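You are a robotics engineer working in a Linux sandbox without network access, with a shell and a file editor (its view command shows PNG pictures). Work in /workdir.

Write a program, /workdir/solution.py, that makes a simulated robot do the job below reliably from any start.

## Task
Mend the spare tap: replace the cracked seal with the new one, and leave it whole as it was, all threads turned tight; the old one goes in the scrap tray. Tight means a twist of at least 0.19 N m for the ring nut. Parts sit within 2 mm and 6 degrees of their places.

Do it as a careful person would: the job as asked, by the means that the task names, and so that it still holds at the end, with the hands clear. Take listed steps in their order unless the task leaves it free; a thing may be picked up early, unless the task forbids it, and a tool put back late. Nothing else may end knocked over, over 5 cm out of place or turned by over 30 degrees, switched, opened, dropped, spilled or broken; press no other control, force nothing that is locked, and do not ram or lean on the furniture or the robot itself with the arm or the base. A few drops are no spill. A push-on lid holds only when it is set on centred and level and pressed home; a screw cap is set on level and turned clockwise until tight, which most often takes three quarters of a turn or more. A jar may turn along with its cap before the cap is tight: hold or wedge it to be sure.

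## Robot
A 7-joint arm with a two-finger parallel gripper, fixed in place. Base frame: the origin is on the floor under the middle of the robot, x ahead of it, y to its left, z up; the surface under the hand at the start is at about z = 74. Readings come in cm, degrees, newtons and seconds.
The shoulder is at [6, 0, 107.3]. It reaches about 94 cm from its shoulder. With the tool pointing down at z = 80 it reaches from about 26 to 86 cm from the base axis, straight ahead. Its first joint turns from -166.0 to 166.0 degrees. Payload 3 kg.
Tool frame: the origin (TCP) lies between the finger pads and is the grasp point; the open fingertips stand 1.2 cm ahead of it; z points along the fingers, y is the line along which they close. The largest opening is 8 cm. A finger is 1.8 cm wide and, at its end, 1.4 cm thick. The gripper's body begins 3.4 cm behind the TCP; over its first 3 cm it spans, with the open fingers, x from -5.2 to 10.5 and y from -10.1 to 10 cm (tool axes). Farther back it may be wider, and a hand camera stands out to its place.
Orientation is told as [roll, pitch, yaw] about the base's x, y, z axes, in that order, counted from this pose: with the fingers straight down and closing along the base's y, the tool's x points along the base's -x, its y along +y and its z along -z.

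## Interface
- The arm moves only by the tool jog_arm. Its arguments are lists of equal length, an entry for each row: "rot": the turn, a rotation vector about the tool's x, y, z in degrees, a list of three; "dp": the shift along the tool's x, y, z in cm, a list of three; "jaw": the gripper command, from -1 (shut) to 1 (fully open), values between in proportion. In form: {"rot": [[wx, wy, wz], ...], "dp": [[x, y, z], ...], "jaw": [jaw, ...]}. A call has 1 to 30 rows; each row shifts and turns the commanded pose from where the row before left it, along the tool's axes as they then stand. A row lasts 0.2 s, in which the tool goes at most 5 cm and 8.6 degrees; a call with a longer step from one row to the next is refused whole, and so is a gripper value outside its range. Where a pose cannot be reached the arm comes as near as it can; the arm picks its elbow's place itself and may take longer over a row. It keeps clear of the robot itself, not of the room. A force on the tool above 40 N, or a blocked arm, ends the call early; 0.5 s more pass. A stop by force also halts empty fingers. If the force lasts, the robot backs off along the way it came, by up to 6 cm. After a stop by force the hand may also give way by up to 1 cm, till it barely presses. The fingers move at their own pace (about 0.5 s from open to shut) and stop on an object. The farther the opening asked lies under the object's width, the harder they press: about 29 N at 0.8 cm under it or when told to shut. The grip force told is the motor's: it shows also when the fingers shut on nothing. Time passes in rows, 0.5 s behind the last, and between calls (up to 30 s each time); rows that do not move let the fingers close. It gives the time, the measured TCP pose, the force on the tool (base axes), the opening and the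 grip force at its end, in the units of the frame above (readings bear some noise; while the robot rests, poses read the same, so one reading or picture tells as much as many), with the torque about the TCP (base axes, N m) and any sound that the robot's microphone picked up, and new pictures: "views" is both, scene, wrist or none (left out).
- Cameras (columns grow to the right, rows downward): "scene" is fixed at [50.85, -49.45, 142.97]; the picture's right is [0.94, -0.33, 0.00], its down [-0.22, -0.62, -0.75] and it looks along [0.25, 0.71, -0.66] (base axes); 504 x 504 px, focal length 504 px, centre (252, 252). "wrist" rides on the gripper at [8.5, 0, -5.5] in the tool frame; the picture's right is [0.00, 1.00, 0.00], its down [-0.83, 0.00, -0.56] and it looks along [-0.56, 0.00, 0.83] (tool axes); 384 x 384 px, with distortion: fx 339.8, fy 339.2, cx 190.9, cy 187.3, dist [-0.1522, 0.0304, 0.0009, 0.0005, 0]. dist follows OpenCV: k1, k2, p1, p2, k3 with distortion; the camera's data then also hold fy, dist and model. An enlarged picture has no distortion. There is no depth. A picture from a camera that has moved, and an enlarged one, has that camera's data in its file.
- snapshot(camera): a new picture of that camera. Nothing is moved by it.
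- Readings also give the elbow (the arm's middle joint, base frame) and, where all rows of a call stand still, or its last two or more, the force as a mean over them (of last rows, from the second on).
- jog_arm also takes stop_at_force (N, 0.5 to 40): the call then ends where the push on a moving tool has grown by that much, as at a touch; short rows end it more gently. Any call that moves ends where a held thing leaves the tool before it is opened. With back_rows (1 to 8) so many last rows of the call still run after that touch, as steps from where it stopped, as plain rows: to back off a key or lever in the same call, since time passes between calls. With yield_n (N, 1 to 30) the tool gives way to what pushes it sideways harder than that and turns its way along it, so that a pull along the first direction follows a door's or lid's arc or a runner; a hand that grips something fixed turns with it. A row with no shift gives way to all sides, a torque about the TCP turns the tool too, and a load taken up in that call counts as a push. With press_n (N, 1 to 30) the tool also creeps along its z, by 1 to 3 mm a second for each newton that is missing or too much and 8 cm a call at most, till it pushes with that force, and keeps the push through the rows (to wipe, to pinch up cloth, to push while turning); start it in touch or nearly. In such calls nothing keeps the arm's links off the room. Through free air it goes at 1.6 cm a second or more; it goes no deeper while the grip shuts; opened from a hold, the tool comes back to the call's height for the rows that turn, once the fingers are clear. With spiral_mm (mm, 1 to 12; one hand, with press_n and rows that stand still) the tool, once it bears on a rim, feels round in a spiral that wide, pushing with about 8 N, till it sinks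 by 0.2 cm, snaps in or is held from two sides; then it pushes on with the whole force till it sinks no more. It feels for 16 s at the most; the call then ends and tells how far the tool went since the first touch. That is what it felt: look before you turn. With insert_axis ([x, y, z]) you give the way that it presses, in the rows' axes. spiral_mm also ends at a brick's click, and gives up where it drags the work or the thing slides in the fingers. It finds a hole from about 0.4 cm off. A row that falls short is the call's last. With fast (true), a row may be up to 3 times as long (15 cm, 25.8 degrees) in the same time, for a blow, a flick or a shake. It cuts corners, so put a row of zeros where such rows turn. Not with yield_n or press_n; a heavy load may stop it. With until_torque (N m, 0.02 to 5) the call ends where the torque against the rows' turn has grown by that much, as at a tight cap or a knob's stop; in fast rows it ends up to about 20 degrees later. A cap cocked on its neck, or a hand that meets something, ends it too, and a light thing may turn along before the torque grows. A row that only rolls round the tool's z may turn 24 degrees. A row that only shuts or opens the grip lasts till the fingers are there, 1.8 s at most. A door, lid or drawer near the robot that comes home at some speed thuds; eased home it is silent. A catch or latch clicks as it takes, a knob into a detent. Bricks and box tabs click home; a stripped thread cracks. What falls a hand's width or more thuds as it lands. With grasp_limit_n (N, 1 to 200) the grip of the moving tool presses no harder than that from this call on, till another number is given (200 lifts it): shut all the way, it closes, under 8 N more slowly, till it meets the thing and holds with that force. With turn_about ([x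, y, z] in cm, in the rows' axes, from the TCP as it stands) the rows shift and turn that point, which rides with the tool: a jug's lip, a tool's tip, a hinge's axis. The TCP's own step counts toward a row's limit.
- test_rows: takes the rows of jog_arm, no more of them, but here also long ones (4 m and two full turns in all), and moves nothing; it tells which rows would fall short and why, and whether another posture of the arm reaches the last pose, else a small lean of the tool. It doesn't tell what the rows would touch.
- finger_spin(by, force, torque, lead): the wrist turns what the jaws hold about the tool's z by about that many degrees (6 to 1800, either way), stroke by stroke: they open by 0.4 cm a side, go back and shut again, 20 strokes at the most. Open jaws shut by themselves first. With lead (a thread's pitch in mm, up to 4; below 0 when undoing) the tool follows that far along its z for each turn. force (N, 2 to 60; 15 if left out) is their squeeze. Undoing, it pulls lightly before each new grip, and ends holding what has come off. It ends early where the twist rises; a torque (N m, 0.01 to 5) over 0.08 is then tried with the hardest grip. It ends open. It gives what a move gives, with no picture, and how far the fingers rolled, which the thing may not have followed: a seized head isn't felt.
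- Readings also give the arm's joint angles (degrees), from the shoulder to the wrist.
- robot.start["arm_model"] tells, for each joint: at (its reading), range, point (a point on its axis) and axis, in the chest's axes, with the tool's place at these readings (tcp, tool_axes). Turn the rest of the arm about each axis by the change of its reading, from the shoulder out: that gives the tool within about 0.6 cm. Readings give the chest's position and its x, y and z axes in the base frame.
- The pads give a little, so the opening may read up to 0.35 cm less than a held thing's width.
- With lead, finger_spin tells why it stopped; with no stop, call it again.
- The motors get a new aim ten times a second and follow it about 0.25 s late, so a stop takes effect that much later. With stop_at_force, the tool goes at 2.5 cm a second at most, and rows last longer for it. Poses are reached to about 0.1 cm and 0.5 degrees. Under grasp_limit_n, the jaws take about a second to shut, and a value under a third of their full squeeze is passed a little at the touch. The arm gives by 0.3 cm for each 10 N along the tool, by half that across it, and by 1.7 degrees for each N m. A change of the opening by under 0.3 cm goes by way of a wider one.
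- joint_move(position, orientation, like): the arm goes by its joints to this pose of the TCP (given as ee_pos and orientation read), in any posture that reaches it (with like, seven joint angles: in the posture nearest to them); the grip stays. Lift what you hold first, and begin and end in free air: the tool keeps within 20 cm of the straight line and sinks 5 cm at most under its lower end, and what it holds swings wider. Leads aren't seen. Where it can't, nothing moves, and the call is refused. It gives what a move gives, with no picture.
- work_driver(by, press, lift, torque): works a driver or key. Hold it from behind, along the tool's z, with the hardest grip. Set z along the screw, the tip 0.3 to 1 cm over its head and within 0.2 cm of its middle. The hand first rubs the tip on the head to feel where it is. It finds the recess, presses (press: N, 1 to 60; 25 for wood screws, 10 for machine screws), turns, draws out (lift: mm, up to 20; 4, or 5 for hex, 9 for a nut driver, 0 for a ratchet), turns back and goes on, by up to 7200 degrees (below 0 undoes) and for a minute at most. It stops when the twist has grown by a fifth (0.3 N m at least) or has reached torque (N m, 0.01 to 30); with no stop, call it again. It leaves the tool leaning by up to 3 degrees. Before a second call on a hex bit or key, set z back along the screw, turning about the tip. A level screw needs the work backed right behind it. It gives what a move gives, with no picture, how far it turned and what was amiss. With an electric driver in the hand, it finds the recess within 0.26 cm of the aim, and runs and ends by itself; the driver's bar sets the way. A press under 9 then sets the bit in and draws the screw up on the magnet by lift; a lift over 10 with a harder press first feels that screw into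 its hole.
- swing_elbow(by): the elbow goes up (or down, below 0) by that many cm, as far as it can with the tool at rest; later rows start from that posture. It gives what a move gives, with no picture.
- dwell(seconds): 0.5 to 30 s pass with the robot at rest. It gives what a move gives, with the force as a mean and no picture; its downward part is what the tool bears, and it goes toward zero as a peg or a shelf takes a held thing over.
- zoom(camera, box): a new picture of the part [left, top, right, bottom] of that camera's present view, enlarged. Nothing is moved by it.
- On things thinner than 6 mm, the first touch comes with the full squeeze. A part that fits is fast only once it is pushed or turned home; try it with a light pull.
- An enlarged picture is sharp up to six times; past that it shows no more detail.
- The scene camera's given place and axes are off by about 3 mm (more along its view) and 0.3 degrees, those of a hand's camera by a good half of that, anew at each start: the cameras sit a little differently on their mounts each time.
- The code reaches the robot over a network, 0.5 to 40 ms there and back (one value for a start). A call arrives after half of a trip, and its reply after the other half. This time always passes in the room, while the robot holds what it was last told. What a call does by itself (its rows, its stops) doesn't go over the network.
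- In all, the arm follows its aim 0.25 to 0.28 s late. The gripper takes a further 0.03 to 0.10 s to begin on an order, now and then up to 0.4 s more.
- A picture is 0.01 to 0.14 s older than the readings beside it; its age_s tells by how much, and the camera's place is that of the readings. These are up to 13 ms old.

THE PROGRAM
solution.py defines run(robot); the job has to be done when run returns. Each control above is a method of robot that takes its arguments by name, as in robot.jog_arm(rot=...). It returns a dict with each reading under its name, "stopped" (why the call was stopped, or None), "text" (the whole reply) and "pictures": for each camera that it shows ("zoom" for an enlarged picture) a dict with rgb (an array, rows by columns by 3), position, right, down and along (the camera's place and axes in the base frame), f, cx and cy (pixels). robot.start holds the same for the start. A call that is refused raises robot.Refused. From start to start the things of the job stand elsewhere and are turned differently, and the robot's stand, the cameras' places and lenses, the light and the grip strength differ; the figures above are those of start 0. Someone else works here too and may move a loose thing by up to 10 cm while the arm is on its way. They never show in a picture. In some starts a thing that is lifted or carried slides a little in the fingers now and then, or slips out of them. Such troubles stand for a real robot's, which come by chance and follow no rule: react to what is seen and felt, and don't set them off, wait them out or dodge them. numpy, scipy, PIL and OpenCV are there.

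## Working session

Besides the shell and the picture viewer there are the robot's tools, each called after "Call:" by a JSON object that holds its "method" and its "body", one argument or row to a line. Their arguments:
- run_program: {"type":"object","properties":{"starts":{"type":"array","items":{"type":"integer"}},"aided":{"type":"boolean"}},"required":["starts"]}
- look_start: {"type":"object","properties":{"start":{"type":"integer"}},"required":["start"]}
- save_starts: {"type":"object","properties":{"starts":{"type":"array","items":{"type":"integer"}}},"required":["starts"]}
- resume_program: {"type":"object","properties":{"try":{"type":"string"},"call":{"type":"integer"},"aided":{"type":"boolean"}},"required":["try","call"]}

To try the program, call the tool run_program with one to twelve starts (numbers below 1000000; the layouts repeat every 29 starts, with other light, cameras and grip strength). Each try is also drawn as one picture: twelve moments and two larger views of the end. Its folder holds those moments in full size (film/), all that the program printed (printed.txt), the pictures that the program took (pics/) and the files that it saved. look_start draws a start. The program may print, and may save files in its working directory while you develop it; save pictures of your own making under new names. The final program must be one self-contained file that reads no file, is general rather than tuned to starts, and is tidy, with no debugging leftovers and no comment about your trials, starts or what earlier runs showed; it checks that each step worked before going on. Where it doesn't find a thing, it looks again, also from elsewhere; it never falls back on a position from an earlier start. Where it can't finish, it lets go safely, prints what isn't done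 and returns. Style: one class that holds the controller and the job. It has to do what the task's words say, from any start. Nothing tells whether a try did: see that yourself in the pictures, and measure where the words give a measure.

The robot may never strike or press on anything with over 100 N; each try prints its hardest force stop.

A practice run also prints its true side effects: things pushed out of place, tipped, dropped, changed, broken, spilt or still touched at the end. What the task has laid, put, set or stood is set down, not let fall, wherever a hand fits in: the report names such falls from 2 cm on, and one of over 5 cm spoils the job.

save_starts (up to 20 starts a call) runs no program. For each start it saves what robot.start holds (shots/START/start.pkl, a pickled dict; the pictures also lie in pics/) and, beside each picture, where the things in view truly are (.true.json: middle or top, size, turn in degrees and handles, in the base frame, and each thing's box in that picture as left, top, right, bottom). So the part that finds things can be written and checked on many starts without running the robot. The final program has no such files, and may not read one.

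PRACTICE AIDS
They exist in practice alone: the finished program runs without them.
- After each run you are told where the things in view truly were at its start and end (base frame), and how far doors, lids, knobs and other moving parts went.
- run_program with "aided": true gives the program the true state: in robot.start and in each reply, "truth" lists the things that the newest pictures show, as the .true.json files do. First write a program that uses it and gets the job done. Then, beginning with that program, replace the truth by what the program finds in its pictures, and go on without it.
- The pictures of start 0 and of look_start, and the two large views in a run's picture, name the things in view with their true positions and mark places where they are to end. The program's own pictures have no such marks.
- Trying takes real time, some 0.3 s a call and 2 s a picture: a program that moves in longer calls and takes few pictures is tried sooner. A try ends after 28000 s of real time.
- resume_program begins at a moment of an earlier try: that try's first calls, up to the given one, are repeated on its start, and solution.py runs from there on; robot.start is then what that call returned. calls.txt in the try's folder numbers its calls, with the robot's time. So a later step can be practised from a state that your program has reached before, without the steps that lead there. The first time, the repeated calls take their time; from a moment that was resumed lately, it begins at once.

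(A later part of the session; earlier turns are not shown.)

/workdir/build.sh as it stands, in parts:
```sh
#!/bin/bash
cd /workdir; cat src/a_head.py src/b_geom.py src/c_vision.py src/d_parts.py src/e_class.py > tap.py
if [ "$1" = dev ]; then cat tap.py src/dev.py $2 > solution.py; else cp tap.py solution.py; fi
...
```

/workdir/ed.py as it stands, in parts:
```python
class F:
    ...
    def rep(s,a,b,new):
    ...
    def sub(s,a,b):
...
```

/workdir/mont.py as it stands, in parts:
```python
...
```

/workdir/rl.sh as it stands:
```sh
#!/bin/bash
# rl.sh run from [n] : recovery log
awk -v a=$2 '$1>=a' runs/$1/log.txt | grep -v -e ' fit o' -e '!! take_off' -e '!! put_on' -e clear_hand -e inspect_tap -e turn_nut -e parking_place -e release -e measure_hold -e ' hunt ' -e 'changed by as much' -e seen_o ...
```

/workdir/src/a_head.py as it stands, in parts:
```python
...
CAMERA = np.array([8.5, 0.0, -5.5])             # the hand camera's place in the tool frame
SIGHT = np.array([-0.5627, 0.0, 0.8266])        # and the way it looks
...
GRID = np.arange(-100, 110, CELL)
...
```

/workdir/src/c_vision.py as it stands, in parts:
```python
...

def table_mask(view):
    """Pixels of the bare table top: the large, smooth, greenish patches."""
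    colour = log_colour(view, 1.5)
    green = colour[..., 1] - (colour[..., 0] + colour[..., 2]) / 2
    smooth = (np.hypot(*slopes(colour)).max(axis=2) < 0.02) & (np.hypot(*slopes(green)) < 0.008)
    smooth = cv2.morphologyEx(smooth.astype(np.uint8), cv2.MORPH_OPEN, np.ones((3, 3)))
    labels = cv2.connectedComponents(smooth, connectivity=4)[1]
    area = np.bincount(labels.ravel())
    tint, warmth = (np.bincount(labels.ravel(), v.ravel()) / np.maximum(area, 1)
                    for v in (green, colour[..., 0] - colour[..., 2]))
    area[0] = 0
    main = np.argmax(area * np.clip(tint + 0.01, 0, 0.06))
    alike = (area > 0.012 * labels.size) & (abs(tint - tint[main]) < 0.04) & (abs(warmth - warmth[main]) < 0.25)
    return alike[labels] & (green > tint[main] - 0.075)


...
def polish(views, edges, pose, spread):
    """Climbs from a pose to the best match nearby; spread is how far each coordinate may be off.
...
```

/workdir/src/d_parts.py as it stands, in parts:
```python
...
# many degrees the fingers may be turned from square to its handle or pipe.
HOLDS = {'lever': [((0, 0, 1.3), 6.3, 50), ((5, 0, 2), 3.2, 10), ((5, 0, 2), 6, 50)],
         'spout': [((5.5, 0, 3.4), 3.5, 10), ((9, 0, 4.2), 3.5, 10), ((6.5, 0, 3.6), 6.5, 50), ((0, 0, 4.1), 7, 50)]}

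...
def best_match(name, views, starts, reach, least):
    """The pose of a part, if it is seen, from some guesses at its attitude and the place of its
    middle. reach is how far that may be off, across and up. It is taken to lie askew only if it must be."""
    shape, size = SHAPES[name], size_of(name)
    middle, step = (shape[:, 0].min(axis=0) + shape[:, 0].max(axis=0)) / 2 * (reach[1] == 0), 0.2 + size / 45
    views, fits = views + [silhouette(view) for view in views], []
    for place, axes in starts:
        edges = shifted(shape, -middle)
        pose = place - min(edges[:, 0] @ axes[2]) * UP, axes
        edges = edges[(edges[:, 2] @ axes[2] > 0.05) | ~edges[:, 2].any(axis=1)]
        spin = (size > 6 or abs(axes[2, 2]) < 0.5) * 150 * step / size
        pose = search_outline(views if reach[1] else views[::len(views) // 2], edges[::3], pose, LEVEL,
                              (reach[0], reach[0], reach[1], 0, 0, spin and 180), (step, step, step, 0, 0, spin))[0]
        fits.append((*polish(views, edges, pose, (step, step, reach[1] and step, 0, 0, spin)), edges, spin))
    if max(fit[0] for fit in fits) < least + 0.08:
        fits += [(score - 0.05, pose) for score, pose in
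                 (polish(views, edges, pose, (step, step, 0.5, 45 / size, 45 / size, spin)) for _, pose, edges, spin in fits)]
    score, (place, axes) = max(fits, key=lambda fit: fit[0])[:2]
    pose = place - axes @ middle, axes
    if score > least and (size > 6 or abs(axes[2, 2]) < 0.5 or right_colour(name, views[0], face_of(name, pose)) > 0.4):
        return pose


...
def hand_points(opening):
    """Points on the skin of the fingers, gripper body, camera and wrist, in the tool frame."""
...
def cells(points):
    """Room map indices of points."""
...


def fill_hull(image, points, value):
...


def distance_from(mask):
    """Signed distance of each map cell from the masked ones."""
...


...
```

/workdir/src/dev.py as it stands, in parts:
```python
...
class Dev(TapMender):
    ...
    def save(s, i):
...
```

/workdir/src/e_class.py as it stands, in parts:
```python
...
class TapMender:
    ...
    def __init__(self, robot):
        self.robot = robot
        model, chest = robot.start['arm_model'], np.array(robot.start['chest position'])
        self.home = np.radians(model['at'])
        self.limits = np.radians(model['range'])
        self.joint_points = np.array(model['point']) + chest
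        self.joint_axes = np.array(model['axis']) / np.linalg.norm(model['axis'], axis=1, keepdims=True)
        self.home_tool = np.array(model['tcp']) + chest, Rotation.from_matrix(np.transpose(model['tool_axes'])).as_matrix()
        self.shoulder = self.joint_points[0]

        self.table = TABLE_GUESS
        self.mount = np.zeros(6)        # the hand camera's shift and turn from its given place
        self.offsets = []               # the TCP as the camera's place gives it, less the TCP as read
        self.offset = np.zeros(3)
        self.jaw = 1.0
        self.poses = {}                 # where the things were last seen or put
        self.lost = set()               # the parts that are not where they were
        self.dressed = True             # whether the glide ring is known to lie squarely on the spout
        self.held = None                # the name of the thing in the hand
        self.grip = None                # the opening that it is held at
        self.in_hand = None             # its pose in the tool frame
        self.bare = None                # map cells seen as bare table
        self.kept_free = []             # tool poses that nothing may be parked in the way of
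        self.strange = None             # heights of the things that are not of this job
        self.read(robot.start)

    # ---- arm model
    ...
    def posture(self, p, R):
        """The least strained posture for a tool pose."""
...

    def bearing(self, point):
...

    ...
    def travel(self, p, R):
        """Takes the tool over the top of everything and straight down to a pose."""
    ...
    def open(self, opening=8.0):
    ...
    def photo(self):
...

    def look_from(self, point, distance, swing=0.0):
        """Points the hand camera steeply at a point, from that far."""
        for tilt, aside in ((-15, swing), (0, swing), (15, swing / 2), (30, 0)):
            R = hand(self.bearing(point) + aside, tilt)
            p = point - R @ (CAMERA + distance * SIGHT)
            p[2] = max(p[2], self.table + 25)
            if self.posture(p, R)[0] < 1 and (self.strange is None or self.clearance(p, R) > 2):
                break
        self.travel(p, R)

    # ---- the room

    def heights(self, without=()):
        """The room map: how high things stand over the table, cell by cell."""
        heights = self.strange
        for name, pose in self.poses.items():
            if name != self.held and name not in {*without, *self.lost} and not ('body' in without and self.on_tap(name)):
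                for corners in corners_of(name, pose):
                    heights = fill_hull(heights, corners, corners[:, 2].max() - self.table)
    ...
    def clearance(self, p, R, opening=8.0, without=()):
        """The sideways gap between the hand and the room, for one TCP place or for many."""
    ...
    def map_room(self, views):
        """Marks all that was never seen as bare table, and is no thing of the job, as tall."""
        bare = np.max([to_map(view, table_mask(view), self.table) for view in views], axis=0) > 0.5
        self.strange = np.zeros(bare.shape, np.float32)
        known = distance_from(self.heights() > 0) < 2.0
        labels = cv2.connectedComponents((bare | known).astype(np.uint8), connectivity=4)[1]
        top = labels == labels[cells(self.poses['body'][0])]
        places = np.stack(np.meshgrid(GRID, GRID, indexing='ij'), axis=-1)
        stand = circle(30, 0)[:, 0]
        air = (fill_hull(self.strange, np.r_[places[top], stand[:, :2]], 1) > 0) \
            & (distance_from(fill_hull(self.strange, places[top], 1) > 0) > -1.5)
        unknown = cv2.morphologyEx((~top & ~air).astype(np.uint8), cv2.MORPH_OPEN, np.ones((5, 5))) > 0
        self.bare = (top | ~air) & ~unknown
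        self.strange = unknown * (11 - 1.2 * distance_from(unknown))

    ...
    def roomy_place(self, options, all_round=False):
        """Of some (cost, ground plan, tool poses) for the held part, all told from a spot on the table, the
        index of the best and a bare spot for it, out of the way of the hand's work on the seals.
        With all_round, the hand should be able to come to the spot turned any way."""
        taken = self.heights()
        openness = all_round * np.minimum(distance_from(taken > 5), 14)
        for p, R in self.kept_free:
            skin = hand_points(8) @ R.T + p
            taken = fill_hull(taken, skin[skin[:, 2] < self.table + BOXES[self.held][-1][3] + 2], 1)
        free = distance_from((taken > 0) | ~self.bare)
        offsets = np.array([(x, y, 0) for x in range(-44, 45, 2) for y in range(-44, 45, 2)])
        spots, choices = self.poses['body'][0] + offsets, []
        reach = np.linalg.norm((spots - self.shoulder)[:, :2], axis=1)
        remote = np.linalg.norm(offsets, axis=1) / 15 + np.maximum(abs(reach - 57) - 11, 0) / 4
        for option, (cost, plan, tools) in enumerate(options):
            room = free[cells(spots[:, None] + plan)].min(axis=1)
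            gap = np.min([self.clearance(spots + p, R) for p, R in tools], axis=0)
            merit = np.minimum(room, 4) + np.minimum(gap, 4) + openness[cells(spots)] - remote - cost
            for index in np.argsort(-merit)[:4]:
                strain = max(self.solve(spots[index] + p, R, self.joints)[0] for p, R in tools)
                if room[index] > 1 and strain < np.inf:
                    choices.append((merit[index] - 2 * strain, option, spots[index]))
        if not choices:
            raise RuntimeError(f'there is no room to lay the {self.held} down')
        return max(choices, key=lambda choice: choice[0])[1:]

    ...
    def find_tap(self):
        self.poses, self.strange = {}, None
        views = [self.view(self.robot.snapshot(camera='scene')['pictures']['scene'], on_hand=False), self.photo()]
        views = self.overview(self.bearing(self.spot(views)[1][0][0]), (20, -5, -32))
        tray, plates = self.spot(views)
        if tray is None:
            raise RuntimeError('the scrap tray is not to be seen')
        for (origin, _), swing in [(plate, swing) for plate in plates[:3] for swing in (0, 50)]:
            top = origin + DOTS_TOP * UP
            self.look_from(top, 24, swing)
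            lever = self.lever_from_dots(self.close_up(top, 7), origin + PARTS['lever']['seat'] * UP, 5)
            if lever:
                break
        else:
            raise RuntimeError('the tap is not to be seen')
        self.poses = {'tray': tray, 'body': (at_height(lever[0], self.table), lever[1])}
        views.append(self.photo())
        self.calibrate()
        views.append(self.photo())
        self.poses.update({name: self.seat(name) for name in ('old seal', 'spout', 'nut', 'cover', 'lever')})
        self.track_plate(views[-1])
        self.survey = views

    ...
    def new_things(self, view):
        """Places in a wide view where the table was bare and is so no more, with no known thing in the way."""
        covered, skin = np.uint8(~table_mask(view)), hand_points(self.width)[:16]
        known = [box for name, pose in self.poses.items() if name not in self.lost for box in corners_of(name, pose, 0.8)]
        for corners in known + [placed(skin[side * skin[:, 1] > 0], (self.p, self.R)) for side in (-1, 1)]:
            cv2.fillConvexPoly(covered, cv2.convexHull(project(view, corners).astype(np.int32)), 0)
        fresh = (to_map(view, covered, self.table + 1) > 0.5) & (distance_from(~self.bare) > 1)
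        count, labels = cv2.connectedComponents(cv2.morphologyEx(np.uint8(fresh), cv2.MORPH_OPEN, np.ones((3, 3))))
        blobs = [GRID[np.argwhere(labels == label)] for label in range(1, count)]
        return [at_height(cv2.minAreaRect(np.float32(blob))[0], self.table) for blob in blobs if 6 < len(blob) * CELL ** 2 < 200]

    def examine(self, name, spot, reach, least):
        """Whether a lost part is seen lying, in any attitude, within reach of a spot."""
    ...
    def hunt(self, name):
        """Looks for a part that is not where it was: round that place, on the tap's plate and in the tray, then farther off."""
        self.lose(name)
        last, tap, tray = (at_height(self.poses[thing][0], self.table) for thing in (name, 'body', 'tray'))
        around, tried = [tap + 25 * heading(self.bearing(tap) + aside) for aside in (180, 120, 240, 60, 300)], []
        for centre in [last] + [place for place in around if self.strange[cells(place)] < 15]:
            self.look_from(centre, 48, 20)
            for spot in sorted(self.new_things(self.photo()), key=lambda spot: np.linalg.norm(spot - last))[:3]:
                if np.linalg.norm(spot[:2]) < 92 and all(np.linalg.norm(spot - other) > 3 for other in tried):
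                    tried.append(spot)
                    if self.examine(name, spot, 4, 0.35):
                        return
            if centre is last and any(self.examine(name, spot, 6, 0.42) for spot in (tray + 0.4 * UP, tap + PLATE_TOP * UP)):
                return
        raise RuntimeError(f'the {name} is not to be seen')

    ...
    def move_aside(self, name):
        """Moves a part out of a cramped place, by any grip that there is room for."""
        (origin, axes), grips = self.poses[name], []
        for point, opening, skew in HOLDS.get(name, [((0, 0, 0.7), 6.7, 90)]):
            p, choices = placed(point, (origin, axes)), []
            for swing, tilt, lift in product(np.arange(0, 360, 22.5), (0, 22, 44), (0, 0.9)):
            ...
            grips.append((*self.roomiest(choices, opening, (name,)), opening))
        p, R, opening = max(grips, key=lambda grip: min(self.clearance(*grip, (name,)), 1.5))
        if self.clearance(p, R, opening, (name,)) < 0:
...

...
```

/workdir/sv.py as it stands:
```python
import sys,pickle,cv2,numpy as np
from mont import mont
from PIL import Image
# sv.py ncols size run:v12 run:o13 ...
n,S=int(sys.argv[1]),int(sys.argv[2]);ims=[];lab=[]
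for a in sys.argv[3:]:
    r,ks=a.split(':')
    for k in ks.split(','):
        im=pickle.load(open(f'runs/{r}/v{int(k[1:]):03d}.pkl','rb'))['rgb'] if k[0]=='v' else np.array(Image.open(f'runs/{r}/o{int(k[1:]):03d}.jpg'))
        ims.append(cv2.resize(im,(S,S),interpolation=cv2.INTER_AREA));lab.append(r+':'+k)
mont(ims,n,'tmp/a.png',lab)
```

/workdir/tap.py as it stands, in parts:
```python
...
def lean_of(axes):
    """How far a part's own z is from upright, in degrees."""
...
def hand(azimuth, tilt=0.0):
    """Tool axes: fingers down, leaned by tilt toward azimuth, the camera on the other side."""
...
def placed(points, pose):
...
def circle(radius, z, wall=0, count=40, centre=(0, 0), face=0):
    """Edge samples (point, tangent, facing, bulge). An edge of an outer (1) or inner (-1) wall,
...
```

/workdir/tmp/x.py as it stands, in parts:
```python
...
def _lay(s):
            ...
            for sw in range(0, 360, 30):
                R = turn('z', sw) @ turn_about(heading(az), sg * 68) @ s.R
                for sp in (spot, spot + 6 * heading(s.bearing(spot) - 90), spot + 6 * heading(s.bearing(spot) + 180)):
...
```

Call:
{"method": "run_program", "body": {
  "starts": [27,10],
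  "aided": true
}}

```text
start 27: the program ran to its end; ended at 999 s after 528 calls; force stops 0; side effects: none; picture: runs/033_start27/film.png
truly, at the start (base frame, cm): tap body middle [69.0, 18.7, 82.2], turned -91.0 degrees; new seal middle [57.0, 20.0, 74.5], turned -116.0 degrees; tap spout middle [62.8, 18.8, 82.7], turned -91.0 degrees; glide ring middle [69.0, 18.7, 85.0], turned -91.0 degrees; cover ring middle [69.0, 18.7, 87.9], turned -91.0 degrees; tap lever middle [66.3, 18.8, 90.0], turned -91.0 degrees; ring nut middle [69.0, 18.7, 86.4], turned -91.0 degrees; cracked seal middle [69.0, 18.7, 79.0], turned -91.0 degrees; scrap top [58.8, -0.9, 74.4], turned -59.0 degrees; scrap tray middle [58.8, -0.9, 75.2], turned -59.0 degrees
truly, at the end (base frame, cm): tap body middle [69.0, 18.7, 82.2], turned -91.0 degrees; new seal middle [57.0, 20.0, 74.5], turned -116.0 degrees; tap spout middle [70.8, -13.8, 77.2], turned -85.0 degrees; glide ring middle [77.0, -13.4, 79.5], turned -86.0 degrees; cover ring middle [55.1, 46.7, 74.7], turned -139.0 degrees; tap lever middle [60.2, 37.2, 75.4], turned -100.0 degrees; ring nut middle [72.8, 0.3, 74.8], turned -157.0 degrees; cracked seal middle [69.1, 18.7, 79.0], turned -90.0 degrees; scrap top [58.8, -0.9, 74.4], turned -59.0 degrees; soap bottle middle [60.0, -29.0, 79.4], turned -90.0 degrees; scrap tray middle [58.8, -0.9, 75.2], turned -59.0 degrees; pump spring middle [68.0, -35.3, 76.7], turned -90.0 degrees; leaflet middle [93.2, 4.6, 87.3], turned -77.0 degrees; parts rack middle [71.0, -38.0, 77.0], turned -90.0 degrees; pump collar middle [51.0, -32.0, 75.4], turned -90.0 degrees; neck seal middle [59.0, -40.0, 74.4], turned -90.0 degrees
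Trying to take off the lever: the lever left the fingers
Trying to take off the lever: the lever left the fingers
Trying to take off the cover: laid
Trying to take off the nut: laid
Trying to take off the spout: the spout left the fingers
The tap is whole again with its new seal, and the old seal lies in the tray.

start 10: the program ran to its end; ended at 1245 s after 659 calls; force stops 0; side effects: none; picture: runs/033_start10/film.png
truly, at the start (base frame, cm): tap body middle [71.8, 10.5, 82.2], turned -61.0 degrees; new seal middle [55.6, -10.6, 74.5], turned 96.0 degrees; tap spout middle [66.3, 7.5, 82.7], turned -61.0 degrees; glide ring middle [71.7, 10.5, 85.0], turned -61.0 degrees; cover ring middle [71.8, 10.5, 87.9], turned -61.0 degrees; tap lever middle [69.3, 9.2, 90.0], turned -61.0 degrees; ring nut middle [71.8, 10.5, 86.4], turned -61.0 degrees; cracked seal middle [71.8, 10.5, 79.0], turned -61.0 degrees; scrap top [69.6, -13.0, 74.4], turned 15.0 degrees
truly, at the end (base frame, cm): tap body middle [71.8, 10.5, 82.2], turned -61.0 degrees; new seal middle [55.6, -10.6, 74.5], turned 96.0 degrees; tap spout middle [62.0, -24.4, 77.9], turned -98.0 degrees; glide ring middle [66.4, -23.7, 74.5], turned -135.0 degrees; cover ring middle [55.8, 30.5, 74.7], turned -132.0 degrees; tap lever middle [61.7, 24.7, 75.4], turned -51.0 degrees; ring nut middle [71.8, 30.4, 74.8], turned -54.0 degrees; cracked seal middle [71.8, 10.5, 79.0], turned -61.0 degrees; scrap top [69.6, -13.0, 74.4], turned 15.0 degrees
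Trying to take off the lever: the lever left the fingers
Trying to take off the lever: the arm was stopped on its way (the arm was blocked (forearm on something outside); the commanded pose is now the measured one)
Trying to take off the lever: the lever left the fingers
Trying to take off the cover: laid
Trying to take off the nut: laid
Trying to take off the spout: the spout left the fingers
Trying to take off the spout: the glide ring lies where the hand cannot get at it
Trying to take off the spout: the arm was stopped on its way (the arm was blocked; the commanded pose is now the measured one)
Trying to take off the spout: the arm was stopped on its way (the arm was blocked; the commanded pose is now the measured one)
Not done: take off the spout
```

```bash
cd /workdir; ./rl.sh 033_start27 60 50; echo; ./rl.sh 033_start10 60 50
```

```text
 83.7 LAID lever side
 97.1 new_things v20 [[64.4, 30.3, 74.0], [101.5, 34.2, 74.0]] 
 103.5 match lever [21, 22] 0.57/0 0.40/180 0.30/90 0.24/90 o007
 103.5 examine lever [64.42 30.28 73.98] True [66.92 29.71 73.98] az -167.5 lean 0 TRUE [64.3, 29.0, 75.4] yaw -77.0 tilt 0 [74.0, 76.8] 
 133.8 seize lever w 2.81 tcp [61.95 29.34 76.08] F [2.8, 10.5, 0.2] q [38, 42, -6, 109, -79, 36, -44] 
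 140.4 STOP [62.08 28.65 82.41] [-1.3, 0.0, 4.0] [0.11, 0.07, 0.05] 0.17 stopped in row 6: the held thing left the tool; the commanded pose is 
 140.4 !! lay_out RuntimeError('the lever left the fingers')
 140.4 !! move_aside RuntimeError('the lever left the fingers')
 153.1 new_things v25 [[63.2, 31.5, 74.0], [79.8, 53.8, 74.0], [97.6, 42.2, 74.0]] 
 159.8 match lever [26, 27] 0.58/0 0.42/180 0.32/90 0.29/90 o011
 159.8 examine lever [63.25 31.5 73.98] True [65.63 31.18 73.98] az 170.1 lean 0 TRUE [62.9, 31.6, 75.4] yaw -100.0 tilt 0 [74.0, 76.8] 
 195.4 seize lever w 1.53 tcp [60.73 32. 75.99] F [0.2, -0.2, -0.4] q [30, 42, 0, 106, 0, 32, 40] 
 212.5 lay_out [58.09 37.69 80.02] 
 212.5 move_aside lever 
 218.0 new_things v28 [[60.2, 37.2, 74.0], [94.1, 52.6, 74.0]] 
 224.6 match lever [29, 30] 0.59/0 0.41/180 0.28/90 0.28/90 o013
 224.6 examine lever [60.25 37.25 73.98] True [62.99 36.86 73.98] az 170.4 lean 0 TRUE [60.3, 37.2, 75.4] yaw -100.0 tilt 0 [74.0, 76.8] 
 242.8 confirm lever True [63.02 36.88 73.98] az 170.5 TRUE [60.3, 37.2, 75.4] yaw -100.0 tilt 0 [74.0, 76.8] 
 260.1 confirm lever True [62.92 36.79 73.98] az 170.4 TRUE [60.2, 37.2, 75.4] yaw -100.0 tilt 0 [74.0, 76.8] 
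 260.1 take_off lever ===== 
 292.1 confirm cover True [73.05 0.7 73.98] az 21.6 TRUE [73.1, 0.6, 74.7] yaw -125.0 tilt 0 [74.0, 75.4] 
 306.0 seize cover w 4.58 tcp [73. 0.59 75.67] F [-0.5, 0.5, -0.8] q [-9, 47, 8, 101, 56, 30, -114] 
 337.6 lay_out [54.31 44.84 78.43] 
 337.6 LAID cover flip
 350.6 new_things v40 [[50.8, 44.8, 74.0], [78.8, 57.4, 74.0]] 
 357.1 match cover [41, 42] 0.38/0 0.67/180 0.17/90 o025
 357.1 examine cover [50.75 44.75 73.98] True [50.79 44.76 75.38] az 0.0 lean 180 TRUE [50.8, 44.7, 74.7] yaw 12.0 tilt 180 [74.0, 75.4] 
 373.4 seize cover w 4.63 tcp [50.79 44.62 75.63] F [0.9, -0.4, 0.2] q [31, 44, 19, 109, 88, 4, -121] 
 402.9 lay_out [54.05 45.5 78.34] 
 402.9 turn_over cover 
 408.4 new_things v43 [[51.2, 46.0, 74.0]] 
 415.0 match cover [44, 45] 0.56/0 0.50/180 0.20/90 o027
 415.0 examine cover [51.25 46. 73.98] True [51.29 46.17 73.98] az 0.0 lean 0 TRUE [51.3, 46.1, 74.7] yaw -139.0 tilt 0 [74.0, 75.4] 
 424.0 confirm cover True [51.31 46.15 73.98] az 0.0 TRUE [51.3, 46.1, 74.7] yaw -139.0 tilt 0 [74.0, 75.4] 
 444.4 confirm cover True [55.06 46.79 73.98] az 90.8 TRUE [55.1, 46.7, 74.7] yaw -139.0 tilt 0 [74.0, 75.4] 
 444.4 take_off cover ===== 
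 556.7 confirm nut True [71.07 -9.11 73.98] az 141.9 TRUE [71.1, -9.2, 74.8] yaw 108.0 tilt 0 [74.0, 75.7] 
 568.8 seize nut w 4.68 tcp [71.01 -9.28 75.66] F [0.1, 0.1, -0.1] q [-18, 49, 4, 94, 41, 50, -128] 
 591.9 lay_out [ 71.68 -14.05 78.58] 
 591.9 LAID nut edge
 606.4 new_things v55 [[73.8, -17.8, 74.0]] 
 613.1 match nut [56, 57] 0.18/0 0.17/180 0.60/90 o039
 613.1 examine nut [ 73.75 -17.75 73.98] True [ 74.05 -18.6 76.29] az -158.4 lean 90 TRUE [73.7, -17.9, 76.4] yaw -158.0 tilt 90 [73.1, 79.7] 
 643.4 topple nut 
 648.7 new_things v58 [[74.0, -20.0, 74.0], [105.8, -23.0, 74.0]] 
 655.5 match nut [59, 60] 0.66/0 0.33/180 0.23/90 o041
 655.5 examine nut [ 74. -20. 73.98] True [ 74.32 -19.86 73.98] az 0.0 lean 0 TRUE [74.4, -19.9, 74.8] yaw 145.0 tilt 0 [74.0, 75.7] 
 667.5 confirm nut True [ 74.36 -19.85 73.98] az 0.0 TRUE [74.4, -19.9, 74.8] yaw 145.0 tilt 0 [74.0, 75.7] 
 691.1 confirm nut True [73.06 0.69 73.98] az 13.8 TRUE [73.1, 0.6, 74.8] yaw -155.0 tilt 0 [74.0, 75.7] 
 691.1 take_off nut ===== 

 82.5 LAID lever side
 97.8 new_things v20 [[64.0, 18.3, 74.0], [99.0, 33.8, 74.0]] 
 104.2 match lever [21, 22] 0.26/0 0.24/180 0.29/90 0.25/90 0.28/4 0.25/176 0.38/90 0.28/90 
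 104.2 examine lever [64. 18.25 74.02] False [67.52 20.32 74.02] az -118.6 lean 0 TRUE [64.4, 17.9, 75.5] yaw -129.0 tilt 89 [72.8, 78.3] 
 123.0 match lever [23, 24] 0.23/0 0.21/180 0.30/90 0.37/90 0.26/12 0.23/172 0.33/93 0.39/93 
 123.0 examine lever [ 70. -13. 74.42] False [67.52 20.32 74.02] az -118.6 lean 0 TRUE [64.4, 17.9, 75.5] yaw -129.0 tilt 89 [72.8, 78.3] 
 150.4 match lever [25, 26] 0.23/0 0.16/180 0.26/90 0.25/90 0.23/5 0.19/163 0.29/90 0.32/72 
 150.4 examine lever [71.68 10.53 75.22] False [67.52 20.32 74.02] az -118.6 lean 0 TRUE [64.4, 17.9, 75.5] yaw -129.0 tilt 89 [72.8, 78.3] 
 176.6 new_things v27 [[59.0, 40.7, 74.0], [64.0, 19.2, 74.0], [82.0, -1.5, 74.0]] 
 182.6 STOP [59.03 38.11 98.84] [0.1, 0.2, 0.3] [-0.06, -0.02, -0.01] 8.0 the arm was blocked (forearm on something outside); the commanded pose
 182.6 !! swing_over RuntimeError('the arm was stopped on its way (the arm was blocked (forearm on something outside); the commanded pose is 
 182.6 !! examine RuntimeError('the arm was stopped on its way (the arm was blocked (forearm on something outside); the commanded pose is 
 190.4 new_things v31 [[64.0, 18.3, 74.0], [99.0, 33.8, 74.0]] 
 196.9 match lever [32, 33] 0.26/0 0.24/180 0.52/90 0.25/90 o009
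 196.9 examine lever [64. 18.25 74.02] True [67.19 18.76 75.94] az -135.3 lean 90 TRUE [64.4, 17.9, 75.5] yaw -129.0 tilt 89 [72.8, 78.3] 
 236.6 seize lever w 3.95 tcp [66.24 19.81 76.87] F [-3.5, 1.6, 0.3] q [23, 45, -1, 97, -26, 50, -48] 
 243.7 STOP [66.21 19.65 88.12] [0.6, 1.1, 3.9] [0.06, -0.03, 0.01] 0.55 stopped in row 7: the held thing left the tool; the commanded pose is 
 243.7 !! lay_out RuntimeError('the lever left the fingers')
 243.7 !! move_aside RuntimeError('the lever left the fingers')
 243.7 !! topple RuntimeError('the lever left the fingers')
 253.9 new_things v36 [[59.5, 23.7, 74.0], [83.0, 41.0, 74.0], [98.5, 33.9, 74.0]] 
 260.4 match lever [37, 38] 0.44/0 0.63/180 0.23/90 0.23/90 o013
 260.4 examine lever [59.54 23.69 74.02] True [61.7 25.19 76.8 ] az -135.3 lean 180 TRUE [59.9, 23.2, 75.4] yaw 135.0 tilt 180 [74.0, 76.8] 
 284.7 seize lever w 3.90 tcp [61.83 25.3 75.85] F [0.3, 0.0, -0.1] q [14, 55, 17, 81, -23, 76, -186] 
 315.3 lay_out [59.87 24.69 79.95] 
 315.3 turn_over lever 
 320.8 new_things v39 [[56.0, 20.5, 74.0]] 
 327.6 match lever [40, 41] 0.58/0 0.39/180 0.26/90 0.22/90 o015
 327.6 examine lever [56. 20.5 74.02] True [57.95 22.39 74.02] az -141.1 lean 0 TRUE [55.9, 20.7, 75.4] yaw -51.0 tilt 0 [74.0, 76.8] 
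 342.5 confirm lever True [57.98 22.44 74.02] az -140.8 TRUE [55.9, 20.7, 75.4] yaw -51.0 tilt 0 [74.0, 76.8] 
 365.7 confirm lever True [63.74 26.49 74.02] az -141.0 TRUE [61.7, 24.7, 75.4] yaw -51.0 tilt 0 [74.0, 76.8] 
 365.7 take_off lever ===== 
 397.2 confirm cover True [55.63 34.38 74.02] az 74.1 TRUE [55.7, 34.4, 74.7] yaw -42.0 tilt 0 [74.0, 75.4] 
 410.1 seize cover w 4.59 tcp [55.63 34.23 75.66] F [-0.4, 0.0, -0.5] q [25, 40, 14, 113, 101, 8, -131] 
 439.4 lay_out [ 55.92 -22.75 78.49] 
 439.4 LAID cover flip
 453.6 new_things v51 [[54.5, -25.5, 74.0], [84.1, -8.5, 74.0]] 
 460.1 match cover [52, 53] 0.37/0 0.67/180 0.19/90 o027
 460.1 examine cover [ 54.5 -25.5 74.02] True [ 54.58 -25.55 75.42] az 0.0 lean 180 TRUE [54.7, -25.5, 74.7] yaw -14.0 tilt 180 [74.0, 75.4] 
 478.6 seize cover w 4.62 tcp [ 54.46 -25.58 75.65] F [0.6, -0.1, 0.1] q [-36, 34, 6, 124, 77, 27, -136] 
 507.8 lay_out [ 58.12 -24.7 78.48] 
 507.8 turn_over cover 
 513.0 new_things v54 [[55.5, -26.2, 74.0], [83.9, -11.5, 74.0]] 
 519.5 match cover [55, 56] 0.53/0 0.39/180 0.20/90 o029
 519.5 examine cover [ 55.5 -26.25 74.02] True [ 55.73 -26.26 74.02] az 0.0 lean 0 TRUE [55.8, -26.3, 74.7] yaw -92.0 tilt 0 [74.0, 75.4] 
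 528.2 confirm cover True [ 55.75 -26.22 74.02] az 0.0 TRUE [55.8, -26.3, 74.7] yaw -92.0 tilt 0 [74.0, 75.4] 
 553.9 confirm cover True [55.73 30.52 74.02] az -22.9 TRUE [55.8, 30.5, 74.7] yaw -132.0 tilt 0 [74.0, 75.4] 
 553.9 take_off cover ===== 
 657.8 confirm nut True [ 55.79 -27.52 74.02] az 155.2 TRUE [55.9, -27.5, 74.8] yaw -81.0 tilt 0 [74.0, 75.7] 
 671.6 seize nut w 4.65 tcp [ 55.63 -27.56 75.67] F [0.2, 0.3, 0.4] q [-40, 37, 15, 118, 111, 8, -141] 
```

```bash
cd /workdir && ./rl.sh 033_start27 692 40; echo; ./rl.sh 033_start10 800 50
```

```text
 735.6 LAID spout side
 751.2 new_things v69 [[70.8, -19.0, 74.0], [75.0, -3.8, 74.0], [108.0, -41.8, 74.0]] 
 757.8 match spout [70, 71] 0.60/0 0.28/90 0.27/90 o052
 757.8 examine spout [ 70.75 -19. 73.98] True [ 76.27 -18.58 73.98] az -173.4 lean 0 TRUE [70.2, -19.4, 77.2] yaw -84.0 tilt 0 [74.0, 80.4] 
 813.5 new_things v72 [[75.1, -3.6, 74.0], [108.0, -41.2, 74.0]] 
 821.6 match glide ring [73, 74] 0.38/0 0.54/18 o054
 821.6 examine glide ring [75.05 -3.6 73.98] True [74.54 -0.76 74.87] az 0.4 lean 18 TRUE [74.7, -1.1, 75.7] yaw -69.0 tilt 29 [73.6, 77.7] 
 850.4 seize glide ring w 5.02 tcp [74.65 -0.91 75.67] F [0.0, -0.5, 0.2] q [2, 47, -5, 105, -27, 8, -132] 
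 872.0 lay_out [49.71 32.47 79.27] 
 872.0 move_aside glide ring 
 878.6 new_things v75 [[51.2, 32.5, 74.0], [91.4, 45.0, 74.0]] 
 885.3 match glide ring [76, 77] 0.75/0 o056
 885.3 examine glide ring [51.25 32.5 73.98] True [51.34 32.7 73.93] az 0.0 lean 0 TRUE [51.3, 32.6, 74.5] yaw -34.0 tilt 0 [74.0, 75.0] 
 892.3 confirm glide ring True [51.35 32.71 73.93] az 0.0 TRUE [51.3, 32.6, 74.5] yaw -34.0 tilt 0 [74.0, 75.0] 
 916.6 fetch_glide_ring 
 916.6 dress_spout False TRUE [76.4, -18.7, 79.5] yaw -85.0 tilt 0 [79.0, 80.0] 
 957.0 dress_spout True TRUE [76.2, -18.7, 79.5] yaw -85.0 tilt 0 [79.0, 80.0] 
 970.1 confirm spout True [ 76.25 -18.61 73.98] az -175.5 TRUE [70.1, -19.3, 77.2] yaw -83.0 tilt 0 [74.0, 80.4] 
 995.0 confirm spout True [ 77.03 -13.31 73.98] az -177.5 TRUE [70.8, -13.8, 77.2] yaw -85.0 tilt 0 [74.0, 80.4] 
 995.0 take_off spout ===== 

 841.3 LAID spout side
 857.4 new_things v80 [[61.8, -32.8, 74.0], [66.0, -24.0, 74.0], [99.5, -17.3, 74.0]] 
 863.9 match spout [81, 82] 0.60/0 0.27/90 0.28/90 o054
 863.9 examine spout [ 61.75 -32.75 74.02] True [ 67.35 -32.35 74.02] az -176.3 lean 0 TRUE [61.3, -32.8, 77.2] yaw -87.0 tilt 0 [74.0, 80.4] 
 905.2 seize spout w 1.90 tcp [ 58.48 -33.02 78.46] F [-3.7, -2.3, 19.4] q [-33, 36, 0, 115, 109, 26, 40] 
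 922.7 lay_out [ 55.93 -26.42 82.27] 
 922.7 move_aside spout 
 922.7 dress_spout False TRUE [66.3, -23.9, 74.5] yaw -131.0 tilt 0 [74.0, 75.0] 
 928.7 new_things v83 [[62.6, -24.6, 74.0], [98.6, -42.5, 74.0], [92.2, -16.2, 74.0], [97.2, -15.2, 74.0]] 
 935.3 match spout [84, 85] 0.47/0 0.27/90 0.27/90 o056
 935.3 examine spout [ 62.55 -24.59 74.02] True [ 68.28 -25.45 74.02] az -177.0 lean 0 TRUE [61.7, -25.9, 77.9] yaw -86.0 tilt 6 [73.8, 81.9] 
 990.3 new_things v86 [[56.8, -23.0, 74.0], [92.0, -49.2, 74.0]] 
 997.1 match glide ring [87, 88] 0.13/0 0.21/50 
 997.1 examine glide ring [ 56.75 -23. 74.02] False [ 68.28 -25.45 74.02] az -177.0 lean 0 TRUE [66.6, -23.9, 74.5] yaw -134.0 tilt 0 [74.0, 75.0] 
1007.4 match glide ring [89, 90] 0.17/0 0.35/66 
1007.4 examine glide ring [ 70. -13. 74.42] False [ 68.28 -25.45 74.02] az -177.0 lean 0 TRUE [66.6, -23.9, 74.5] yaw -134.0 tilt 0 [74.0, 75.0] 
1017.6 match glide ring [91, 92] 0.19/0 0.22/10 
1017.6 examine glide ring [71.67 10.49 75.22] False [ 68.28 -25.45 74.02] az -177.0 lean 0 TRUE [66.6, -23.9, 74.5] yaw -134.0 tilt 0 [74.0, 75.0] 
1023.9 new_things v93 [[59.0, 40.8, 74.0], [82.2, -1.8, 74.0]] 
1032.0 match glide ring [94, 95] 0.08/0 0.47/54 o058
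1032.0 examine glide ring [82.25 -1.75 74.02] True [86.41 -1.43 75.6 ] az -2.7 lean 54 TRUE [66.6, -23.9, 74.5] yaw -134.0 tilt 0 [74.0, 75.0] 
1032.0 !! move_aside RuntimeError('the glide ring lies where the hand cannot get at it')
1032.0 !! topple RuntimeError('the glide ring lies where the hand cannot get at it')
1032.0 !! fetch_glide_ring RuntimeError('the glide ring lies where the hand cannot get at it')
1032.0 !! dress_spout RuntimeError('the glide ring lies where the hand cannot get at it')
1094.1 new_things v98 [[56.8, -23.0, 74.0], [92.0, -49.3, 74.0]] 
1100.8 match glide ring [99, 100] 0.13/0 0.22/49 
1100.8 examine glide ring [ 56.75 -23. 74.02] False [ 68.28 -25.45 74.02] az -177.0 lean 0 TRUE [66.7, -23.9, 74.5] yaw -135.0 tilt 0 [74.0, 75.0] 
1110.0 match glide ring [101, 102] 0.16/0 0.30/51 
1110.0 examine glide ring [ 70. -13. 74.42] False [ 68.28 -25.45 74.02] az -177.0 lean 0 TRUE [66.7, -23.9, 74.5] yaw -135.0 tilt 0 [74.0, 75.0] 
1120.3 match glide ring [103, 104] 0.19/0 0.22/12 
1120.3 examine glide ring [71.68 10.52 75.22] False [ 68.28 -25.45 74.02] az -177.0 lean 0 TRUE [66.7, -23.9, 74.5] yaw -135.0 tilt 0 [74.0, 75.0] 
1126.7 new_things v105 [[59.8, 40.0, 74.0], [82.5, -1.2, 74.0]] 
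1134.8 match glide ring [106, 107] 0.10/0 0.39/56 
1134.8 examine glide ring [82.5 -1.25 74.02] False [ 68.28 -25.45 74.02] az -177.0 lean 0 TRUE [66.7, -23.9, 74.5] yaw -135.0 tilt 0 [74.0, 75.0] 
1143.7 STOP [60.35 37.69 98.96] [0.0, 0.7, 0.0] [0.0, -0.03, -0.03] 7.99 the arm was blocked; the commanded pose is now the measured one
1143.7 !! swing_over RuntimeError('the arm was stopped on its way (the arm was blocked; the commanded pose is now the measured one)')
1143.7 !! examine RuntimeError('the arm was stopped on its way (the arm was blocked; the commanded pose is now the measured one)')
1143.7 !! fetch_glide_ring RuntimeError('the arm was stopped on its way (the arm was blocked; the commanded pose is now the measured one)')
1143.7 !! dress_spout RuntimeError('the arm was stopped on its way (the arm was blocked; the commanded pose is now the measured one)')
1195.2 new_things v111 [[56.2, -23.0, 74.0], [92.0, -49.0, 74.0]] 
1202.0 match glide ring [112, 113] 0.13/0 0.21/53 
1202.0 examine glide ring [ 56.25 -23. 74.02] False [ 68.28 -25.45 74.02] az -177.0 lean 0 TRUE [66.4, -23.7, 74.5] yaw -135.0 tilt 0 [74.0, 75.0] 
1212.3 match glide ring [114, 115] 0.17/0 0.30/52 
1212.3 examine glide ring [ 70. -13. 74.42] False [ 68.28 -25.45 74.02] az -177.0 lean 0 TRUE [66.4, -23.7, 74.5] yaw -135.0 tilt 0 [74.0, 75.0] 
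1222.2 match glide ring [116, 117] 0.19/0 0.22/11 
1222.2 examine glide ring [71.68 10.51 75.22] False [ 68.28 -25.45 74.02] az -177.0 lean 0 TRUE [66.4, -23.7, 74.5] yaw -135.0 tilt 0 [74.0, 75.0] 
1228.4 new_things v118 [[59.0, 40.7, 74.0], [82.2, -1.2, 74.0]] 
1236.5 match glide ring [119, 120] 0.10/0 0.39/56 
1236.5 examine glide ring [82.25 -1.25 74.02] False [ 68.28 -25.45 74.02] az -177.0 lean 0 TRUE [66.4, -23.7, 74.5] yaw -135.0 tilt 0 [74.0, 75.0] 
```

```bash
cd /workdir && ls runs/033_start10/map*; python3 sv.py 3 400 033_start10:v93,o57,v20,v27,v21,v22; python3 - <<'E'
from PIL import Image
import glob
a=Image.open('/workdir/tmp/a.png'); m=Image.open(sorted(glob.glob('/workdir/runs/033_start10/map*'))[0]).crop((60,0,330,170)).resize((810,510),0)
o=Image.new('RGB',(1200,1310)); o.paste(a,(0,0)); o.paste(m,(0,800)); o.save('/workdir/tmp/a.png')
E
```

```text
runs/033_start10/map015.png
runs/033_start10/map017.png
runs/033_start10/map042.png
runs/033_start10/map046.png
runs/033_start10/map057.png
runs/033_start10/map061.png
runs/033_start10/map072.png
runs/033_start10/map077.png
```

View /workdir/tmp/a.png

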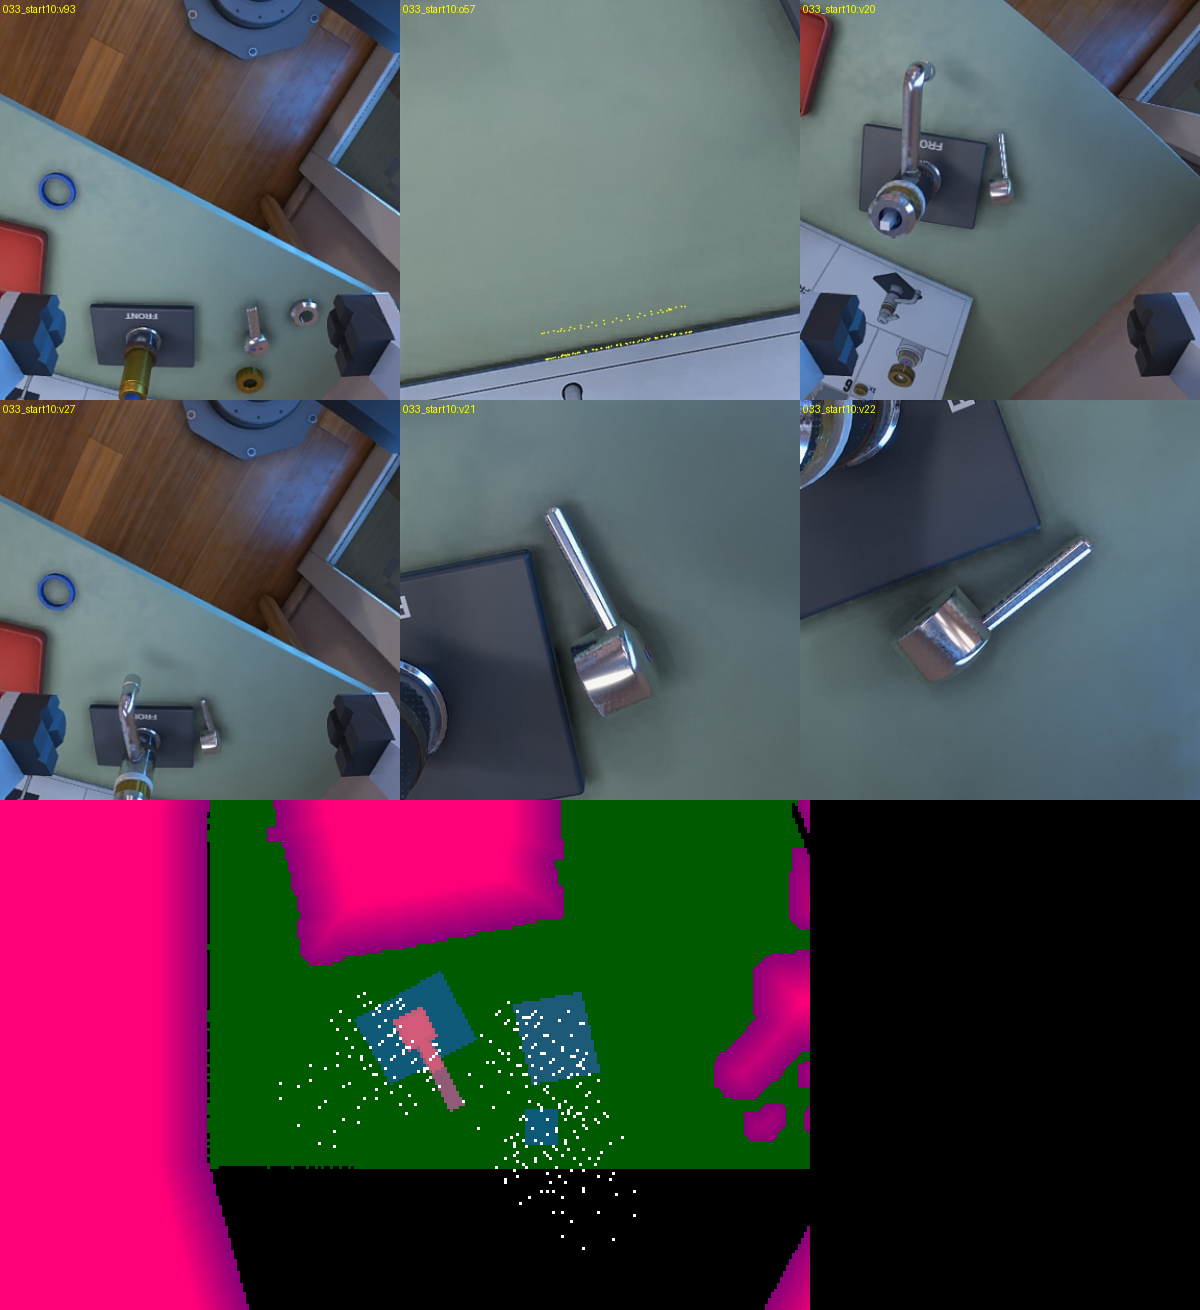

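```bash
cd /workdir && PYTHONPATH=. python3 - <<'E'
from ed import F
F('c_vision.py').sub('''def table_mask(view):
    """Pixels of the bare table top: the large, smooth, greenish patches."""''','''def table_mask(view, least=0.012):
    """Pixels of the bare table top: the smooth, greenish patches that fill at least that share of the picture."""''').sub("area > 0.012 * labels.size", "area > least * labels.size").save()
F('d_parts.py').rep("    if max(fit[0] for fit in fits) < least + 0.08:", "    pose = place - axes @ middle", '''    for _, level, edges, spin in fits[:] if max(fit[0] for fit in fits) < least + 0.08 else ():
        score, pose = polish(views, edges, level, (step, step, 0.5, 45 / size, 45 / size, spin))
        if abs(lean_of(pose[1]) - lean_of(level[1])) < 35:
            fits.append((score - 0.05, pose))
    score, (place, axes) = max(fits, key=lambda fit: fit[0])[:2]
''').sub("[((0, 0, 1.3), 6.3, 50), ((5, 0, 2), 3.2, 10), ((5, 0, 2), 6, 50)]", "[((5, 0, 2), 3.2, 10), ((0, 0, 1.3), 6.3, 50), ((5, 0, 2), 6, 50)]").sub("((6.5, 0, 3.6), 6.5, 50), ((0, 0, 4.1), 7, 50)]", "((0, 0, 4.1), 7, 50), ((6.5, 0, 3.6), 6.5, 50)]").save()
f=F('e_class.py')
f.rep("    def look_from(", "    # ---- the room", '''    def look_from(self, point, distance, swing=0.0):
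        """Points the hand camera steeply at a point, from that far. Whatever is not known may be a
        wall, so the hand keeps from over it if it can."""
        walls, choices = distance_from(self.strange > 0), []
        for tilt, aside in product((-15, 0, 15, 30), (swing, -swing, swing / 2, -swing / 2)):
            R = hand(self.bearing(point) + aside, tilt)
            p = point - R @ (CAMERA + distance * SIGHT)
            p[2] = max(p[2], self.table + 25)
            gap = walls[cells(placed(hand_points(8), (p, R)))].min()
            choices.append((min(gap, 6) - tilt / 15 - (aside != swing) - 2 * (abs(aside) < abs(swing)), p, R))
        choices.sort(key=lambda choice: -choice[0])
        self.travel(*next(((p, R) for _, p, R in choices if self.posture(p, R)[0] < 1), choices[0][1:]))

''')
f.sub("        self.strange = None             # heights of the things that are not of this job\n", "        self.strange = None             # heights of the things that are not of this job\n        self.litter = []                # places where a hunt saw something lying\n")
f.sub("self.poses, self.strange = {}, None", "self.poses, self.strange = {}, np.zeros((len(GRID), len(GRID)), np.float32)")
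f.sub("self.strange = np.zeros(bare.shape, np.float32)", "self.strange = 0 * self.strange")
f.sub("np.uint8(~table_mask(view)), hand_points", "np.uint8(~table_mask(view, 0.0015)), hand_points")
f.sub("""            for spot in sorted(self.new_things(self.photo()), key=lambda spot: np.linalg.norm(spot - last))[:3]:
                if np.linalg.norm(spot[:2]) < 92 and all(np.linalg.norm(spot - other) > 3 for other in tried):
                    tried.append(spot)
                    if self.examine(name, spot, 4, 0.35):
                        return
""","""            self.litter = sorted(self.new_things(self.photo()), key=lambda spot: np.linalg.norm(spot - last))
            for spot in self.litter[:3]:
                if np.linalg.norm(spot[:2]) < 92 and all(np.linalg.norm(spot - other) > 3 for other in tried):
                    tried.append(spot)
                    if self.examine(name, spot, 4, 0.35):
                        self.litter = [other for other in self.litter if other is not spot]
                        return
""")
f.sub("""        for p, R in self.kept_free:
            skin""","""        for spot in self.litter:
            taken = fill_hull(taken, spot + circle(4, 0)[:, 0], 1)
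        for p, R in self.kept_free:
            skin""")
f.sub("min(self.clearance(*grip, (name,)), 1.5))", "min(self.clearance(*grip, (name,)), 0.7))")
f.save()
E
sed -i 's/sg \* 68)/sg * (86 if name == "spout" else 68))/' tmp/lay3.py
(echo "LAST=5; WHICH={'lever':'cramped','cover':'cramped','spout':'side'}"; cat tmp/lay3.py) > tmp/x.py; ./build.sh dev tmp/x.py
```

```text
(no output)
```

Call:
{"method": "run_program", "body": {
  "starts": [4,7],
  "aided": true
}}

```text
start 4: the program ran to its end; ended at 265 s after 134 calls; force stops 0; side effects: none; picture: runs/034_start4/film.png
truly, at the start (base frame, cm): tap body middle [66.6, 19.5, 82.2], turned -127.0 degrees; new seal middle [55.2, -0.2, 74.5], turned 50.0 degrees; tap spout middle [61.6, 23.2, 82.7], turned -127.0 degrees; glide ring middle [66.5, 19.5, 85.0], turned -127.0 degrees; cover ring middle [66.6, 19.5, 87.9], turned -127.0 degrees; tap lever middle [64.4, 21.1, 90.0], turned -127.0 degrees; ring nut middle [66.6, 19.5, 86.4], turned -127.0 degrees; cracked seal middle [66.6, 19.5, 79.0], turned -127.0 degrees; scrap top [68.8, -6.2, 74.4], turned -59.0 degrees
truly, at the end (base frame, cm): tap body middle [66.6, 19.5, 82.2], turned -127.0 degrees; new seal middle [55.2, -0.2, 74.5], turned 50.0 degrees; tap spout middle [61.6, 23.2, 82.7], turned -127.0 degrees; glide ring middle [66.5, 19.5, 85.0], turned -127.0 degrees; cover ring middle [63.7, 31.1, 74.7], turned 68.0 degrees; tap lever middle [62.5, 39.6, 75.4], turned 138.0 degrees; ring nut middle [66.6, 19.5, 86.4], turned -127.0 degrees; cracked seal middle [66.6, 19.5, 79.0], turned -127.0 degrees; scrap top [68.8, -6.2, 74.4], turned -59.0 degrees; leaflet middle [91.8, 10.5, 87.3], turned -86.0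 degrees; scrap tray middle [68.8, -6.2, 75.2], turned -59.0 degrees
Trying to take off the lever: the lever left the fingers
Trying to take off the cover: the cover left the fingers
Trying to take off the cover: the cover lies where the hand cannot get at it
Trying to take off the cover: the cover lies where the hand cannot get at it
Trying to take off the cover: the cover lies where the hand cannot get at it
Not done: take off the cover; take off the nut; take off the spout

start 7: the program ran to its end; ended at 602 s after 297 calls; force stops 0; side effects: none; picture: runs/034_start7/film.png
truly, at the start (base frame, cm): tap body middle [9.0, 69.9, 82.2], turned -100.0 degrees; new seal middle [14.8, 49.7, 74.5], turned 22.0 degrees; tap spout middle [2.9, 71.0, 82.7], turned -100.0 degrees; glide ring middle [8.9, 70.0, 85.0], turned -100.0 degrees; cover ring middle [9.0, 69.9, 87.9], turned -100.0 degrees; tap lever middle [6.3, 70.4, 90.0], turned -100.0 degrees; ring nut middle [9.0, 69.9, 86.4], turned -100.0 degrees; cracked seal middle [9.0, 69.9, 79.0], turned -100.0 degrees; scrap top [28.8, 61.8, 74.4], turned -57.0 degrees
truly, at the end (base frame, cm): tap body middle [9.0, 69.9, 82.2], turned -100.0 degrees; new seal middle [14.8, 48.1, 74.5], turned 23.0 degrees; cover ring middle [43.1, 55.9, 74.7], turned 138.0 degrees; tap lever middle [27.0, 43.2, 75.4], turned -1.0 degrees; ring nut middle [37.2, 48.0, 74.8], turned 157.0 degrees; cracked seal middle [9.0, 69.9, 79.0], turned -99.0 degrees; scrap top [28.8, 61.8, 74.4], turned -57.0 degrees; scrap tray middle [28.8, 61.8, 75.2], turned -57.0 degrees; leaflet middle [32.1, 93.4, 87.3], turned -53.0 degrees
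Trying to take off the lever: the lever left the fingers
Trying to take off the cover: the cover left the fingers
Trying to take off the spout: the spout left the fingers
Trying to take off the spout: the spout lies where the hand cannot get at it
Trying to take off the spout: the spout lies where the hand cannot get at it
Trying to take off the spout: the spout lies where the hand cannot get at it
Not done: take off the spout
```

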